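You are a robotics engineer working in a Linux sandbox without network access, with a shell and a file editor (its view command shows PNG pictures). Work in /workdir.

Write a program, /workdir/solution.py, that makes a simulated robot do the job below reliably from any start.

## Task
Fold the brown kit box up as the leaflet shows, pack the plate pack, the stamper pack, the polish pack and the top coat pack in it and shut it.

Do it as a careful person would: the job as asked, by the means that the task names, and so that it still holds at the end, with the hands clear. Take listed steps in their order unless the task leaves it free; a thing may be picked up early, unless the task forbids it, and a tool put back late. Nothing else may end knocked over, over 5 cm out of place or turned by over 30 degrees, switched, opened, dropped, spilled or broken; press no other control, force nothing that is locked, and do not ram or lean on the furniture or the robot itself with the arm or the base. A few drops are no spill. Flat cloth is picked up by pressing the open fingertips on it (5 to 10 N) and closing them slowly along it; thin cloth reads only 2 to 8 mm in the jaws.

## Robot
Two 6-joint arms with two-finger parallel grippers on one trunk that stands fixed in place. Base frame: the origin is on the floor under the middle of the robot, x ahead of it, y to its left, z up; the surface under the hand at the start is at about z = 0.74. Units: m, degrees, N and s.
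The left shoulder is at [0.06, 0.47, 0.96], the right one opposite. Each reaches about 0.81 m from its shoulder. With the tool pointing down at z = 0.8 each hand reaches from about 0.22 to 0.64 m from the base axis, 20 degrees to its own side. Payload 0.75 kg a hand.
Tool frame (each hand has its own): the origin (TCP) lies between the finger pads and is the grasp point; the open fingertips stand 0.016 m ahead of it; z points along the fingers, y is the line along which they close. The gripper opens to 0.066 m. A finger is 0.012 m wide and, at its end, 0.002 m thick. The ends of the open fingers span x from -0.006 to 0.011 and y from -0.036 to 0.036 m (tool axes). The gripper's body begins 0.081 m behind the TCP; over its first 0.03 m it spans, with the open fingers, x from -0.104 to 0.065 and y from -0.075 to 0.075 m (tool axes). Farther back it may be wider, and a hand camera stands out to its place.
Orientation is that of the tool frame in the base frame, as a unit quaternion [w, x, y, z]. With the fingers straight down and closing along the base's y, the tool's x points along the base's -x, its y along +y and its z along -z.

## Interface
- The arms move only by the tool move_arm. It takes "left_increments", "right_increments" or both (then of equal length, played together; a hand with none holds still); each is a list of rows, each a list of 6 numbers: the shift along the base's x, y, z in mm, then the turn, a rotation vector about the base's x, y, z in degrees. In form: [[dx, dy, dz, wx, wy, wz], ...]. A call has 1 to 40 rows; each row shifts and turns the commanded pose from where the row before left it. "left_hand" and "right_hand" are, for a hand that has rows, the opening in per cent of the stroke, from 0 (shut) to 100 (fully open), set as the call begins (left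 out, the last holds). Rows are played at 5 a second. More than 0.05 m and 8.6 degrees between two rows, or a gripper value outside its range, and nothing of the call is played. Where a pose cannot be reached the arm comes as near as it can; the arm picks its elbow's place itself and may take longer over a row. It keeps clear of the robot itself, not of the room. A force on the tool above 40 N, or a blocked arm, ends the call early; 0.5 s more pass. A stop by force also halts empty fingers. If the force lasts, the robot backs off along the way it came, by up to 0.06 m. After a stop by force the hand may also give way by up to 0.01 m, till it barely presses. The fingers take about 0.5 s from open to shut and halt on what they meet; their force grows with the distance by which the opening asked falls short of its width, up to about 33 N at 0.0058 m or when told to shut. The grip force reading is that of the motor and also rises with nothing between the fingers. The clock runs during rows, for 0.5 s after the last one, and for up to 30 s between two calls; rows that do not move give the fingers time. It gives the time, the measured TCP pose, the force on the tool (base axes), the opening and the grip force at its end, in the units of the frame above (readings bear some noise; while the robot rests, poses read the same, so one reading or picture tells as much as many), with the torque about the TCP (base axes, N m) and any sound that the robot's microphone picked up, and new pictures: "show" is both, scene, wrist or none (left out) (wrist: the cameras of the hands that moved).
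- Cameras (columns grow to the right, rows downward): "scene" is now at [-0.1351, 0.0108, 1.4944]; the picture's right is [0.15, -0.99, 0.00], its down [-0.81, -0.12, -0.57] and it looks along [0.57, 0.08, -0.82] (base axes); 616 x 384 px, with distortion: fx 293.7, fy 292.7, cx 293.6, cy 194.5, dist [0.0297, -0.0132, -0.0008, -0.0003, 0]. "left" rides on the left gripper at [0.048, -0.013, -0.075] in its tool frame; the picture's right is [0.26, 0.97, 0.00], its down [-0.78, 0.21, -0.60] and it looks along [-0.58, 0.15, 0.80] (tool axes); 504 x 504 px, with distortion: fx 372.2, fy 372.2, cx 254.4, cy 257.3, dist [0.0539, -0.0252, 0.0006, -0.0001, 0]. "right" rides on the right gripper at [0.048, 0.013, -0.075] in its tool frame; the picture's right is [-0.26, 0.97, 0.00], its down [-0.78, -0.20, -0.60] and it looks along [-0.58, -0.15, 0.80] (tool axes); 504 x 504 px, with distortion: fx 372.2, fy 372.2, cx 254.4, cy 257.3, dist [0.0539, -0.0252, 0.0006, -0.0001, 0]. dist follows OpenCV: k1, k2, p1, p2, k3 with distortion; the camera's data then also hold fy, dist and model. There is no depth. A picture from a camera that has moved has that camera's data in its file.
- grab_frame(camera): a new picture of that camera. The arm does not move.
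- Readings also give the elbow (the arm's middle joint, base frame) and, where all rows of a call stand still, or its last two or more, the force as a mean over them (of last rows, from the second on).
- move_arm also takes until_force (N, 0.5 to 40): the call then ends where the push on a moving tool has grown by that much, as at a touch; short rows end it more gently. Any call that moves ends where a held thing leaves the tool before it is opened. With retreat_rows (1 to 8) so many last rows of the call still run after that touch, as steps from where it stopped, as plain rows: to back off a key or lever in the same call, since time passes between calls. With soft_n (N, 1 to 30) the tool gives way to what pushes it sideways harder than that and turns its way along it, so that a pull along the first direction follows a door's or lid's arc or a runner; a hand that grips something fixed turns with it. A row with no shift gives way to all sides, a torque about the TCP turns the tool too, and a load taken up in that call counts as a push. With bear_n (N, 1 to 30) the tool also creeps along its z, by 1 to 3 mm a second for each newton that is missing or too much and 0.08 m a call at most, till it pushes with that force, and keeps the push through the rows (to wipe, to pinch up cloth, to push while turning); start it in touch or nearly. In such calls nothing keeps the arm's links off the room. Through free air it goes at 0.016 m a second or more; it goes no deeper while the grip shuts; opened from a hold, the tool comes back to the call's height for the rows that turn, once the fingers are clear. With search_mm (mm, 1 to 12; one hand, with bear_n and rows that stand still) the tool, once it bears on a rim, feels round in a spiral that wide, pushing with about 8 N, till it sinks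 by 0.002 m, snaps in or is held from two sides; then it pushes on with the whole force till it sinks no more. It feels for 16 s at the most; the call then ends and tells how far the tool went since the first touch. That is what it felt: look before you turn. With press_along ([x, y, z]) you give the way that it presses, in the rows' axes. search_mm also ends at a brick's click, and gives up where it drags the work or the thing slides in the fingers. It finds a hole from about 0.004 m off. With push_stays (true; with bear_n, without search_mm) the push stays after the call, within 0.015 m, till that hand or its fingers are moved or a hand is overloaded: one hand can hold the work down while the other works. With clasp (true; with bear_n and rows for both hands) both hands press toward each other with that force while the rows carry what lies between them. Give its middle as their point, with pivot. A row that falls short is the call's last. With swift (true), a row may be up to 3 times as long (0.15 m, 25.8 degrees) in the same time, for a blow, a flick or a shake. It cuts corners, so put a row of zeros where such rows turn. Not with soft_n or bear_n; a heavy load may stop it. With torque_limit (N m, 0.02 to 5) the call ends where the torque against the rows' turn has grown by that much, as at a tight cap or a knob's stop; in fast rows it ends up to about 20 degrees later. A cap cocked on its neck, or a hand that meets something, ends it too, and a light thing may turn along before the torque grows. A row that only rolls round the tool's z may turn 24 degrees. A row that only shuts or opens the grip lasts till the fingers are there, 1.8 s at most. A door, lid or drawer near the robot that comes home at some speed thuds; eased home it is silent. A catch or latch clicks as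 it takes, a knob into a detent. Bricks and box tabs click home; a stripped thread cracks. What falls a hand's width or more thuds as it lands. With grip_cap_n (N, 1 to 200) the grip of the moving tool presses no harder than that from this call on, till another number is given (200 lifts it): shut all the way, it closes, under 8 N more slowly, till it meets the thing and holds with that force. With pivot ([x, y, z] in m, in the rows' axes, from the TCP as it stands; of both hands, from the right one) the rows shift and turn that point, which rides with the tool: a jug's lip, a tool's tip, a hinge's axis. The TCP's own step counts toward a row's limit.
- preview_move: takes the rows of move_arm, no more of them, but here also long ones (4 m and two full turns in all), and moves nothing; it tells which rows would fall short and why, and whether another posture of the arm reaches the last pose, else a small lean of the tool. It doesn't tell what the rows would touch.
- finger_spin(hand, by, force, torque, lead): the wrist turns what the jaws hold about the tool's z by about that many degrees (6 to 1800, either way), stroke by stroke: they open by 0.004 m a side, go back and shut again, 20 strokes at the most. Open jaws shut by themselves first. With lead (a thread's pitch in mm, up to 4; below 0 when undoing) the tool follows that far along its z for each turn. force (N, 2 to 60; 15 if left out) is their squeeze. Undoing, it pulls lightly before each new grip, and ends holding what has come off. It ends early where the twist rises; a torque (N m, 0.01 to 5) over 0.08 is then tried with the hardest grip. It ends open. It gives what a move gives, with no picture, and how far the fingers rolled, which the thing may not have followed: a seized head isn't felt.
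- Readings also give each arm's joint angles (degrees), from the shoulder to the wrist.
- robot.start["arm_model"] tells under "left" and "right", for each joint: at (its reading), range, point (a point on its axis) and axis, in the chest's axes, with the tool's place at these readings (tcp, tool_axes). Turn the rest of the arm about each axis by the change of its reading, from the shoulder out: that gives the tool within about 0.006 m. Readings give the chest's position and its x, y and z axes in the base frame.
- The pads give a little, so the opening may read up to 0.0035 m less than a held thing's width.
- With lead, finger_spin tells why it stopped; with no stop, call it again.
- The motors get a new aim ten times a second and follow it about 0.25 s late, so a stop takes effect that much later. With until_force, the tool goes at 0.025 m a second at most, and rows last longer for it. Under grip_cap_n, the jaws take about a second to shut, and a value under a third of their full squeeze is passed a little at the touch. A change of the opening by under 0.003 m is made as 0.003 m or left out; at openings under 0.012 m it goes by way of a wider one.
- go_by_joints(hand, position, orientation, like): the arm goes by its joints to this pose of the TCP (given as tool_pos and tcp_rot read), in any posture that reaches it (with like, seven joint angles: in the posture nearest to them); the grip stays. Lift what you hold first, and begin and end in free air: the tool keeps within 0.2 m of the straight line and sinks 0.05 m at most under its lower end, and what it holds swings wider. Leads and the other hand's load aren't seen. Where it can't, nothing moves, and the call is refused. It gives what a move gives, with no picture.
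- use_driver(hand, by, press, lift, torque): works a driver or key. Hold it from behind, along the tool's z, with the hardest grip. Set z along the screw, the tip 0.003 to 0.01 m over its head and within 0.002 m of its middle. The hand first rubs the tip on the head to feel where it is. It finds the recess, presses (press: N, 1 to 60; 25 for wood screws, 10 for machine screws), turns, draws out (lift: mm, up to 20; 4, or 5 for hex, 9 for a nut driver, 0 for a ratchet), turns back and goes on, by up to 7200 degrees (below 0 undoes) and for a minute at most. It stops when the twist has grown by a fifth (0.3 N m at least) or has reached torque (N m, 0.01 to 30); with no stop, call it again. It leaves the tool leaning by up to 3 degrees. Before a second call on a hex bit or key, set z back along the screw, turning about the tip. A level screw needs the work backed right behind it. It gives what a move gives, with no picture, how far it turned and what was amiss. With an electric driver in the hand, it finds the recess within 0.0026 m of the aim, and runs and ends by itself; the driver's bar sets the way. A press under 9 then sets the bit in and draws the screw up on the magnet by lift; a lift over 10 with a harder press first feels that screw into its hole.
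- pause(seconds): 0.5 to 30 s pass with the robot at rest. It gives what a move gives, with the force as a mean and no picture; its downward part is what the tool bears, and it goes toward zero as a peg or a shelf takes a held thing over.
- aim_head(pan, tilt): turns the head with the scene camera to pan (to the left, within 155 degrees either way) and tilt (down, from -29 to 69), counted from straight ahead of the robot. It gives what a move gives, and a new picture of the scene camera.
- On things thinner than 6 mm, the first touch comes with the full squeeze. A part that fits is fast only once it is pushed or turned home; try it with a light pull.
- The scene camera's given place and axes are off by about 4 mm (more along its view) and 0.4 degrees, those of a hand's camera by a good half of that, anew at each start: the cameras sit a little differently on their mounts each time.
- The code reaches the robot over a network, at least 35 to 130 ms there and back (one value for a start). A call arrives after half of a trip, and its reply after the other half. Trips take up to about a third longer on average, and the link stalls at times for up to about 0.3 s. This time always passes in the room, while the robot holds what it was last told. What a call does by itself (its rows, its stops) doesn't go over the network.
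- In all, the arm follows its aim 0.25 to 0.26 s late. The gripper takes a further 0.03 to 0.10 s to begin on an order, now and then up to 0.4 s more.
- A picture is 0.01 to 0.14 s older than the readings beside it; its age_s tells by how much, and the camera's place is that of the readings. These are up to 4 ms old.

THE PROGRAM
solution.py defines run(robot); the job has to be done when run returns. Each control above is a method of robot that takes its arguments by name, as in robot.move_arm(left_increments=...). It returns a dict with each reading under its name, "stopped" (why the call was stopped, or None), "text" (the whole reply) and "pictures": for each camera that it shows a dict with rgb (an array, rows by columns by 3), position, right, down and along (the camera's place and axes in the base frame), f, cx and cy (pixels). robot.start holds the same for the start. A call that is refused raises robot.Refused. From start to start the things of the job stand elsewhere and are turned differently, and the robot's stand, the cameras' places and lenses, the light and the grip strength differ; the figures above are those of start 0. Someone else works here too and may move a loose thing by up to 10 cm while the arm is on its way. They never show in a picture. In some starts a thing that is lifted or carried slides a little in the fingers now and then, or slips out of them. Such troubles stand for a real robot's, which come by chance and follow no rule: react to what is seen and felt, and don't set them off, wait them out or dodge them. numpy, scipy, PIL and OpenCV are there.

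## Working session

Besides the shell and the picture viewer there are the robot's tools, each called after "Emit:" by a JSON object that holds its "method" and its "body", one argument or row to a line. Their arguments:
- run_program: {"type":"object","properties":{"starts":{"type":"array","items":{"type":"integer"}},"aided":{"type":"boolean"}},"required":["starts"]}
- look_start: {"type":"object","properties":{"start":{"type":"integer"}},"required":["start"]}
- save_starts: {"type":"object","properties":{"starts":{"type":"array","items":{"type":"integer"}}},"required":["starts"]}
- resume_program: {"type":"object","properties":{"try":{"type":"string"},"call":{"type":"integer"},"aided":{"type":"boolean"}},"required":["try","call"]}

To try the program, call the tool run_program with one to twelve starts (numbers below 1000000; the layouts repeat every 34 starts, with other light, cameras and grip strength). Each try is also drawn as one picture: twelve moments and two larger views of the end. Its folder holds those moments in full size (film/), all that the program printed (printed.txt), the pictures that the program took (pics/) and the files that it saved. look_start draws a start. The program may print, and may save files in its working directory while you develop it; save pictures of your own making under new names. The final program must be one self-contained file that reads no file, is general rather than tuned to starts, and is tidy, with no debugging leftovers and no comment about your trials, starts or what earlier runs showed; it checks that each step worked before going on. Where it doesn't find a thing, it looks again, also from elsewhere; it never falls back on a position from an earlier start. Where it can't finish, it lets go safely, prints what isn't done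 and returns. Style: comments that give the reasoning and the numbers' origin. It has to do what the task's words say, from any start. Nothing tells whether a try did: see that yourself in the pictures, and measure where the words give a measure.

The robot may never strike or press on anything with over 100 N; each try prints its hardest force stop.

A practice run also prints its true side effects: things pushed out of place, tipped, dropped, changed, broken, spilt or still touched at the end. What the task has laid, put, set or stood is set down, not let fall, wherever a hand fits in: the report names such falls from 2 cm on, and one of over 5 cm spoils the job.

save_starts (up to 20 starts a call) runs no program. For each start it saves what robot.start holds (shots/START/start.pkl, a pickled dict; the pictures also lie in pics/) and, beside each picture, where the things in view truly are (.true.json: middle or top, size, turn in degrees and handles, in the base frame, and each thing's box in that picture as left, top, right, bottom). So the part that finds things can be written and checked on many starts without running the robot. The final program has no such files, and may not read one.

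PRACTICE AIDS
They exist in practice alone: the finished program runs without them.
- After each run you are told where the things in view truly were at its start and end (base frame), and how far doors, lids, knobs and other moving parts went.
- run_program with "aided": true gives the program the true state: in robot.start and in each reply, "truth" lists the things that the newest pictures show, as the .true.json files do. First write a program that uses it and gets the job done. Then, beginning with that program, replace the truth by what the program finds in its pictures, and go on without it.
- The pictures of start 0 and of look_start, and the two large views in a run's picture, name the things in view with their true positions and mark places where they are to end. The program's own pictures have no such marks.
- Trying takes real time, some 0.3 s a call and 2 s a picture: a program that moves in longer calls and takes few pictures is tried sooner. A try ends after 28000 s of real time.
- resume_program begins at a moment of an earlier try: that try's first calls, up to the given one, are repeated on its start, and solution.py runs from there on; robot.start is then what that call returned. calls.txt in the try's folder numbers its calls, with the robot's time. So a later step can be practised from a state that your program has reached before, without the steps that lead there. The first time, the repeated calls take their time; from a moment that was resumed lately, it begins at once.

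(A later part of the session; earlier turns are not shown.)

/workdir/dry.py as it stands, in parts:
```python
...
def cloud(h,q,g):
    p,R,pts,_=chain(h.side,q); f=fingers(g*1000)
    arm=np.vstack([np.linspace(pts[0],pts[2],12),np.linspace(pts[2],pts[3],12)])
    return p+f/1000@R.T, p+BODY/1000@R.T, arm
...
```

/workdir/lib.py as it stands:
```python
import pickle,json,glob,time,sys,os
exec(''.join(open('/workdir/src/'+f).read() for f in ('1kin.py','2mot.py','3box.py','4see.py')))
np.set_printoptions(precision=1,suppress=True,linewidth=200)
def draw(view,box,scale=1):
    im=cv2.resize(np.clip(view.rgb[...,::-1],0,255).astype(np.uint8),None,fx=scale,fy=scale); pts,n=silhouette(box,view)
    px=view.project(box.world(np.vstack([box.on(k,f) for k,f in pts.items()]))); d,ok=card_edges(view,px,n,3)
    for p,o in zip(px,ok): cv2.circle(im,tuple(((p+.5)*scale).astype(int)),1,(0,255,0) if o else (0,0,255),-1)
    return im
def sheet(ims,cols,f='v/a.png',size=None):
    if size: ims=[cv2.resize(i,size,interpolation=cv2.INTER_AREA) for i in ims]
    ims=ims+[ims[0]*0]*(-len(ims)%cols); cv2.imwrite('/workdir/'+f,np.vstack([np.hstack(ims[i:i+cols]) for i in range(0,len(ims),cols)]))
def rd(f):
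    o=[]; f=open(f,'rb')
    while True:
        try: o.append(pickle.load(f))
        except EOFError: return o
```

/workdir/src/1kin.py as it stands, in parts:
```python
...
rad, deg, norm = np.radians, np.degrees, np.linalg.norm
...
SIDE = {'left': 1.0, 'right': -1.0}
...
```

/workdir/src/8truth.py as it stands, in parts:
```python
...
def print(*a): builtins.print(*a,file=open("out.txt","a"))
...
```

View /workdir/v/a.png

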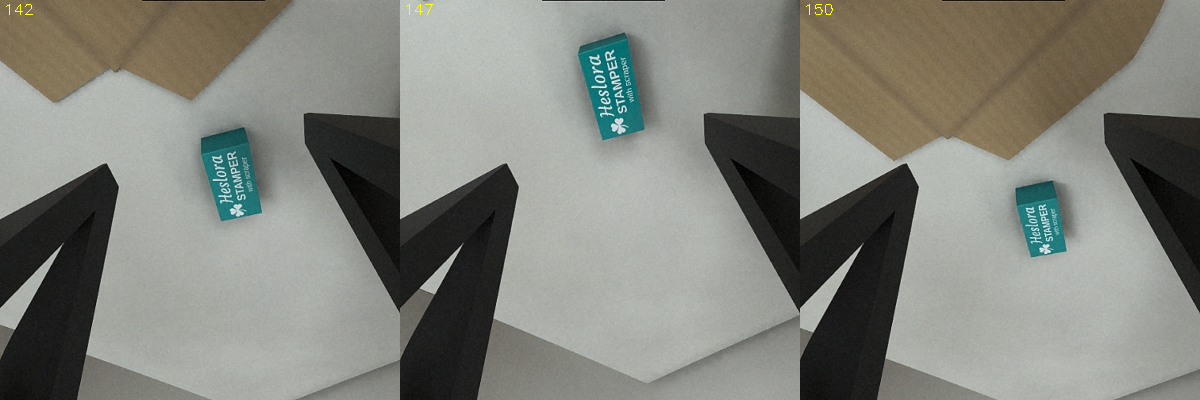

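```bash
cd /workdir && cat > t18.py <<'E'
from dry import *
import lib
d=sys.argv[1]+'/'
J=dict(zip([int(l.split()[0]) for l in open(d+'trace.txt')],lib.rd(d+'joints.pkl')))
class H: pass
np.set_printoptions(precision=1)
for c in range(int(sys.argv[2]),int(sys.argv[3])+1):
    if c not in J: continue
    cl=[]
    for n,q,order,goal,head,push,F,T,hang in J[c]:
        h=H(); h.side=SIDE[n]; cl.append(cloud(h,q,.03))
    a,b=cl; A,B=np.vstack(a[:2]),np.vstack(b[:2]); tA,tB=cKDTree(A),cKDTree(B)
    print(c,'clear %.0f %.0f %.0f'%(1000*tA.query(B)[0].min(),1000*tA.query(b[2])[0].min()-33,1000*tB.query(a[2])[0].min()-33),*[f'| {deg(j[1]).round().astype(int)} d{deg(j[1]-j[2]-j[8])} F{np.round(j[6]).astype(int)}' for j in J[c]])
E
python3 t18.py runs/076_start69 383 389; grep -m1 '^387 ' runs/076_start69/calls.txt; grep ' 387 ' runs/076_start69/out.txt
```

```text
383 clear 128 209 256 | [ 22  39  85  14  52 -74] d[ 0.1 -0.  -0.6  0.1 -0.  -0.6] F[1 0 2] | [ 48  54  67  30  44 109] d[ 1.7 -4.7 -1.7  1.9 -0.7  0.7] F[-6 -1 32]
384 clear 129 210 256 | [ 22  40  85  14  52 -74] d[ 0.1  0.  -0.7 -0.1  0.3 -0.4] F[-5  2  2] | [ 48  54  67  30  44 109] d[ 1.7 -4.7 -1.7  1.9 -0.7  0.7] F[-5 -1 30]
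385 clear 80 169 184 | [32 43 77 13 54 91] d[-0.3 -0.3  0.1 -0.2  0.1 -0.3] F[-11   8   1] | [ 48  55  67  30  44 109] d[ 1.7 -4.7 -1.8  1.9 -0.6  0.7] F[-5 -1 30]
386 clear 79 168 183 | [32 43 77 13 54 91] d[-0.2 -0.2 -0.1 -0.2  0.1 -0.2] F[-6  5  3] | [ 48  55  67  30  44 109] d[ 1.7 -4.7 -1.8  1.8 -0.6  0.7] F[-5  1 30]
387 clear 77 167 183 | [32 41 81 13 53 82] d[  2.4   6.1 -10.4  -1.4   4.5  52.4] F[-10   6   2] | [ 48  55  67  30  44 109] d[ 1.7 -4.7 -1.8  2.  -0.7  0.5] F[4 5 0]
388 clear 76 167 183 | [32 42 81 13 53 82] d[  2.4   6.1 -10.4  -1.3   4.7  52.4] F[11 -6 -4] | [ 48  55  67  30  44 109] d[ 1.7 -4.7 -1.8  2.  -0.7  0.5] F[ 3  4 -1]
389 clear 76 167 183 | [32 41 81 13 53 82] d[  2.4   6.1 -10.2  -1.2   4.4  52.4] F[11 -7 -5] | [ 48  55  67  30  44 109] d[ 1.7 -4.7 -1.8  2.  -0.6  0.5] F[ 2  2 -3]
387 531.3 s move_arm
    387 stopped in row 5 (right hand): the force on the tool passed its limit at 40 N (the readings are from after the stop); the commanded pose is now the measured one
1509 at -42 100 [3.1 3.6] back=67/86 lid=38/76 flap=70/107? fbe=90 nbe=90/91 | 392 3 1 / 387 -1 2
1523 shapes [ 8. 11. 14. 17. 21. 26.] back=89/88? lid=90/92? | 392 -2 1 / 387 -1 2
1525 2201s SAVE shut  | 394 0 2 / 387 -1 2
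```

```bash
cd /workdir; wc -l src/*.py; cat b.sh e.sh
```

```text
    91 src/1kin.py
   204 src/2mot.py
    79 src/3box.py
   330 src/4see.py
   374 src/5hand.py
   329 src/6fold.py
   262 src/7pack.py
    64 src/8truth.py
    15 src/9a.py
     6 src/9b.py
    21 src/9c.py
    38 src/9d.py
    16 src/9e.py
    15 src/9f.py
    43 src/e1.py
    46 src/e2.py
    52 src/e3.py
    53 src/e4.py
    21 src/e5.py
    32 src/kin0.py
    85 src/mot0.py
   234 src/old5hand.py
   170 src/old6fold.py
   264 src/old6fold2.py
    45 src/old7pack.py
    82 src/old8truth.py
    67 src/vis0.py
  3038 total
# sh b.sh main.py [state.pkl]
cat src/1kin.py src/2mot.py src/3box.py src/4see.py src/5hand.py src/6fold.py src/7pack.py src/8truth.py $1 > solution.py
if [ -n "$2" ]; then python3 -c "
import pickle,base64,zlib,sys
b=open('$2','rb').read(); print('BLOB=',base64.b64encode(zlib.compress(b)),file=open('solution.py','a')); print('resume at call',pickle.loads(b)['calls'])"; fi
python3 -m py_compile solution.py
# sh e.sh : troubles and step times of the newest batch
for d in $(find runs -mindepth 1 -maxdepth 1 -newer solution.py | sort); do echo "== $d $(grep SAVE $d/out.txt | awk '{printf "%s:%s ",substr($4,1,1) substr($4,index($4,"_")+1,1),$2}')"; grep -E -B${1:-0} 'STUCK|Stopped|moved\?|limit' $d/out.txt | cut -c1-150; grep -v '^$' $d/printed.txt | tail -3 | cut -c1-200; done
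```

```bash
cd /workdir; cat src/1kin.py src/2mot.py
```

```text
import copy
import re

import cv2
import numpy as np
from scipy.linalg import block_diag
from scipy.ndimage import map_coordinates
from scipy.optimize import least_squares
from scipy.spatial import ConvexHull
from scipy.spatial.transform import Rotation

rad, deg, norm = np.radians, np.degrees, np.linalg.norm
U, V, Z = np.eye(3)
TABLE = 0.74
SIDE = {'left': 1.0, 'right': -1.0}


def turn(vector):
    return Rotation.from_rotvec(vector).as_matrix()


def turn_between(start, end):
    return Rotation.from_matrix(end @ start.T).as_rotvec()


def unit(vector):
    return np.asarray(vector, float) / norm(vector)


def frame(along, camera_side):
    """Tool axes with the fingers along one direction and the camera toward another."""
    z = unit(along)
    x = unit(camera_side - z * (camera_side @ z))
    return np.c_[x, np.cross(z, x), z]


# ---------------------------------------------------------------- arm geometry
# Link lengths and joint ranges are those of robot.start['arm_model'].
UPPER_ARM = np.array([0.05955, 0, 0.3])
FOREARM, WRIST_TO_TCP = 0.3, 0.1998
LINK_TO_TOOL = turn(V * np.pi / 2)
# The joints' ranges less a margin, which also keeps off the stretched elbow
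# and the straight wrist, where the robot's own solver would leave our path.
LOWEST, HIGHEST = rad([-170, -100, 24, -170, 10, -172]), rad([170, 68, 175, 170, 124, 172])


def shoulder(side):
    return np.array([0.06, 0.47 * side, 0.96])


def chain(side, q):
    """TCP place and axes, and each joint's place and axis."""
    waist = turn(Z * -side * q[0])
    upper = waist @ turn(V * q[1])
    fore = upper @ turn(V * (q[2] - np.pi / 2))
    rolled = fore @ turn(U * -side * q[3])
    bent = rolled @ turn(V * q[4])
    top = shoulder(side)
    elbow = top + upper @ UPPER_ARM
    wrist = elbow + fore[:, 0] * FOREARM
    axes = [-side * Z, waist[:, 1], waist[:, 1], -side * fore[:, 0], rolled[:, 1], -side * bent[:, 0]]
    return (wrist + bent[:, 0] * WRIST_TO_TCP, bent @ turn(U * -side * q[5]) @ LINK_TO_TOOL,
            np.array([top, top, elbow, wrist, wrist, wrist]), np.array(axes))


def forward(side, q):
    return chain(side, q)[:2]


def jacobian(side, q, spot=np.zeros(3)):
    """Turn (rows 0-2) and shift (rows 3-5) of a spot on the tool for each joint."""
    place, axes, points, lines = chain(side, q)
    return np.vstack([lines.T, np.cross(lines, place + axes @ spot - points).T])


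def inverse(side, place, axes):
    """Joint angles with the elbow up and the wrist bent down; None if out of reach."""
    to_wrist = place - axes[:, 2] * WRIST_TO_TCP - shoulder(side)
    span, upper = norm(to_wrist), norm(UPPER_ARM)
    if not 0.1 < span < upper + FOREARM:
        return None
    crank = np.arctan2(UPPER_ARM[0], UPPER_ARM[2])
    heading = np.arctan2(to_wrist[1], to_wrist[0])
    lean = (np.arctan2(norm(to_wrist[:2]), to_wrist[2]) - crank
            - np.arccos((upper ** 2 + span ** 2 - FOREARM ** 2) / (2 * upper * span)))
    bend = np.pi + crank - np.arccos((upper ** 2 + FOREARM ** 2 - span ** 2) / (2 * upper * FOREARM))
    rest = (turn(Z * heading) @ turn(V * (lean + bend - np.pi / 2))).T @ axes @ LINK_TO_TOOL.T
    return np.array([-side * heading, lean, bend, -side * np.arctan2(rest[1, 0], -rest[2, 0]),
                     np.arccos(np.clip(rest[0, 0], -1, 1)), -side * np.arctan2(rest[0, 1], rest[0, 2])])


# ---------------------------------------------------------------- motion
# The joints are springs (N m/rad, from torque readings against deflection)
# with a dead band of friction, and they hang below their command.
STIFFNESS = np.array([43, 265, 227, 10.4, 37.1, 10.4])
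STROKE = 0.066
FINGERTIP = np.array([0.0025, 0, 0.016])
ROW_TIME, ROW_SHIFT, ROW_TURN, ROWS_A_CALL = 0.2, 0.048, rad(8.4), 40


class Stuck(Exception):
    """The job cannot go on."""


class Hand:
    """One arm. Its joints truly stand at their readings plus `offset`."""

    def __init__(self, name, reply):
        self.name, self.side = name, SIDE[name]
        self.offset = np.zeros(6)
        self.shift = np.zeros(3)        # of the arm's base
        self.mount = np.zeros(3)        # of its camera, in tool axes
        self.sag = np.zeros(6)          # what the joints hang by beyond `hanging`
        self.heading = np.zeros(6)      # which side of its dead band each joint is on
        self.push, self.give = np.zeros(3), np.zeros(6)
        self.spot = FINGERTIP           # the point of the tool that paths are given for
        self.read(reply)
        self.goal = self.q.copy()
        self.order = self.q - self.hanging(self.q)
        # At the start the command stands a centimetre above the tool, straight down.
        self.command = (np.array(reply[name + '_tool_pos']) + 0.01 * Z, frame(-Z, -U))

    def read(self, reply):
        """The joint readings are rounded; the finer tool pose sharpens them."""
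        rounded = rad(np.delete(reply[self.name + '_joint angles'], 2))
        axes = Rotation.from_quat(np.roll(reply[self.name + '_tcp_rot'], -1)).as_matrix()
        place, seen = forward(self.side, rounded)
        noise = np.repeat([0.002, 0.0001], 3)
        error = np.r_[turn_between(seen, axes), reply[self.name + '_tool_pos'] - place] / noise
        slope = jacobian(self.side, rounded) / noise[:, None]
        self.q = rounded + np.linalg.solve(slope.T @ slope + np.eye(6) / 0.0006 ** 2, slope.T @ error)
        self.gap, self.force = reply[self.name + '_finger_gap'], norm(reply[self.name + '_contact_force'])
        self.torque = np.array(reply[self.name + '_wrist_torque'])

    def reach(self, q):
        return norm((chain(self.side, q)[2][3] - shoulder(self.side))[:2])

    def hanging(self, q):
        """Sag and friction are fits of the readings against the commands, by how far out the wrist stands."""
        return self.sag + rad([0, 3.2 * self.reach(q) - 0.1, 0.85 - 1.2 * self.reach(q), 0, 0, 0])

    def dead_band(self, q):
        return rad([0.2, 0.14 + 1.3 * self.reach(q), 0.55, 0, 0, 0])

    def pose(self, q=None):
        place, axes = forward(self.side, (self.q if q is None else q) + self.offset)
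        return place + self.shift + axes @ self.spot, axes

    def joints_for(self, place, axes):
        q = inverse(self.side, place - self.shift - axes @ self.spot, axes)
        if q is None:
            return None
        # Near the end of its range the wrist's roll may fall some degrees short, which does no harm.
        allowed = np.clip(q - self.offset, LOWEST, HIGHEST)
        return allowed if np.all(np.abs(allowed + self.offset - q) < rad([0.1] * 5 + [8])) else None

    def give_way(self, waist=False):
        """Let the soft joints stay as they are bent, so that across the fingers the spot exerts just the push."""
        bent = self.q - self.goal
        self.give = np.array([bent[0] if waist else self.give[0], 0, 0, bent[3], bent[4], 0])

    def command_for(self, q, push):
        """The pose to order so that the joints come to q and the spot exerts `push`."""
        self.heading = np.clip(self.heading + (q - self.goal) / rad(0.08), -1, 1)
        self.goal = q
        load = jacobian(self.side, q + self.offset, self.spot)[3:].T @ push / STIFFNESS
        self.order = q + self.dead_band(q) * self.heading - self.hanging(q) + load + self.give
        return forward(self.side, self.order)


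def rows_between(start, end, shift, angle):
    return max(1, int(np.ceil(max(norm(end[0] - start[0]) / shift, norm(turn_between(start[1], end[1])) / angle))))


def between(start, end, share):
    return start[0] + (end[0] - start[0]) * share, turn(turn_between(start[1], end[1]) * share) @ start[1]


class Rig:
    """Both arms, moved along paths of true poses."""

    def __init__(self, robot):
        self.robot = robot
        self.hands = {name: Hand(name, robot.start) for name in SIDE}
        self.calls = 0  #D

    def take(self, reply):
        self.calls += 1  #D
        self.reply = reply
        for hand in self.hands.values():
            hand.read(reply)
        log_reply(self, reply)  #D
        return reply

    def picture(self, camera):
        self.calls += 1  #D
        reply = self.robot.grab_frame(camera=camera)
        log_truth(reply)  #D
        return reply['pictures'][camera]

    def wait(self, seconds):
        while seconds > 0:
            self.take(self.robot.pause(seconds=float(np.clip(seconds, 0.5, 30))))
            seconds -= 30

    def send(self, orders, options):
        """Turn commanded poses into rows and play them."""
        while orders:
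            rows = {hand.name + '_increments': [] for hand in orders[0]}
            for order in orders[:ROWS_A_CALL]:
                for hand, aim in order.items():
                    rows[hand.name + '_increments'].append(list(np.r_[(aim[0] - hand.command[0]) * 1000,
                                                                      deg(turn_between(hand.command[1], aim[1]))]))
                    hand.command = aim
            reply, done = self.take(self.robot.move_arm(**rows, **options)), ROWS_A_CALL
            stopped = reply['stopped'] or ('out of reach' if 'out of reach' in reply['text'] else '')
            if 'left the tool' in stopped:
                # Card that lay against both fingers counts as held, and may well leave one of them.
                done = int(re.search(r'row (\d+)', stopped).group(1))
                aims = {hand: orders[done - 1].get(hand, hand.command) for hand in self.hands.values()}
                self.rebase()
                self.send([{hand: between(hand.command, aim, share) for hand, aim in aims.items()} for share in (0.5, 1)], {})
            elif stopped:
                self.rebase()
                for hand in self.hands.values():
                    hand.goal, hand.push = hand.q.copy(), np.zeros(3)
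                raise Stuck('the arm fell short (%s)' % stopped)
            orders = orders[done:]

    def rebase(self):
        """After a stop the robot has changed both arms' commands; this sets them outright to where they stand."""
        for hand in self.hands.values():
            hand.command = place, axes = forward(hand.side, hand.q - hand.hanging(hand.q))
            self.take(self.robot.go_by_joints(hand=hand.name, position=list(place), like=list(self.reply[hand.name + '_joint angles']),
                                              orientation=list(np.roll(Rotation.from_matrix(axes).as_quat(), 1))))

    def play(self, tracks, push=None, opening=None, rest=1, free=True, ramp=3, **options):
        """Play one list of joint angles for each hand, all of one length."""
        before = {hand: (hand.goal, hand.push) for hand in tracks}
        for hand in tracks:
            hand.push = np.array((push or {}).get(hand, np.zeros(3)), float)
            hand.give = hand.give * hand.push.any()
        count, orders = len(next(iter(tracks.values()))), [{hand: hand.command for hand in tracks}]
        for i in range(count):
            share, last = min(1, (i + 1) / min(count, ramp)), orders[-1]
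            aims = {hand: hand.command_for(track[i], before[hand][1] * (1 - share) + hand.push * share)
                    for hand, track in tracks.items()}
            parts = max(rows_between(last[hand], aim, ROW_SHIFT, ROW_TURN) for hand, aim in aims.items())
            orders += [{hand: between(last[hand], aim, (k + 1) / parts) for hand, aim in aims.items()}
                       for k in range(parts)]
        for hand, gap in (opening or {}).items():
            options[hand.name + '_hand'] = float(np.clip(100 * gap / STROKE, 0, 100))
        self.send(orders[1:] + orders[-1:] * rest, options)
        if free:
            for hand in tracks:
                if hand.pose()[0][2] - hand.pose(hand.goal)[0][2] > 0.012:
                    hand.goal = hand.q.copy()
                    raise Stuck('something is in the way of the %s hand' % hand.name)
                moved = np.ptp([before[hand][0], *tracks[hand]], axis=0) > hand.dead_band(hand.q) * 0.7
                # In a stretched arm the misses of shoulder and elbow nearly cancel, so they are only learnt together.
                moved[1:3] |= moved[1:3].any() and hand.q[2] < rad(70)
                hand.sag = hand.sag + 0.6 * moved * (hand.q - hand.goal)

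    def move(self, paths, speed=0.1, spin=35, **options):
        """Straight lines through each hand's list of poses, the hands in step."""
        last = {hand: hand.pose(hand.goal) for hand in paths}
        tracks = {hand: [] for hand in paths}
        for i in range(max(map(len, paths.values()))):
            aims = {hand: path[min(i, len(path) - 1)] for hand, path in paths.items()}
            count = max(rows_between(last[hand], aim, speed * ROW_TIME, rad(spin) * ROW_TIME)
                        for hand, aim in aims.items())
            for hand, aim in aims.items():
                tracks[hand] += [hand.joints_for(*between(last[hand], aim, (k + 1) / count)) for k in range(count)]
                if any(q is None for q in tracks[hand]):
                    raise Stuck('the %s hand cannot reach %s' % (hand.name, aim[0].round(3)))
            last = aims
        self.play(tracks, **options)

    def swing(self, aims, **options):
        """Through free air by the joints, which cannot run into a joint's stop."""
        ends = {hand: hand.joints_for(*aim) for hand, aim in aims.items()}
        for hand, end in ends.items():
            if end is None:
                raise Stuck('the %s hand cannot reach %s' % (hand.name, aims[hand][0].round(3)))
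        count = max(max(rows_between(hand.pose(hand.goal), aims[hand], 0.035, rad(7)),
                        int(np.abs(end - hand.goal).max() / rad(7.5))) for hand, end in ends.items())
        self.play({hand: np.linspace(hand.goal, end, count + 1)[1:] for hand, end in ends.items()}, **options)

    def settle(self, hand, pose, within=0.002, **options):
        """Go to a pose in free air. The joints' friction lets a miss be mended only by coming again."""
        self.move({hand: [pose]}, **options)
        for _ in range(2):
            if norm(hand.pose()[0] - pose[0]) > within:
                self.move({hand: [(pose[0] + 0.008 * Z, pose[1]), pose]}, speed=0.03)
```

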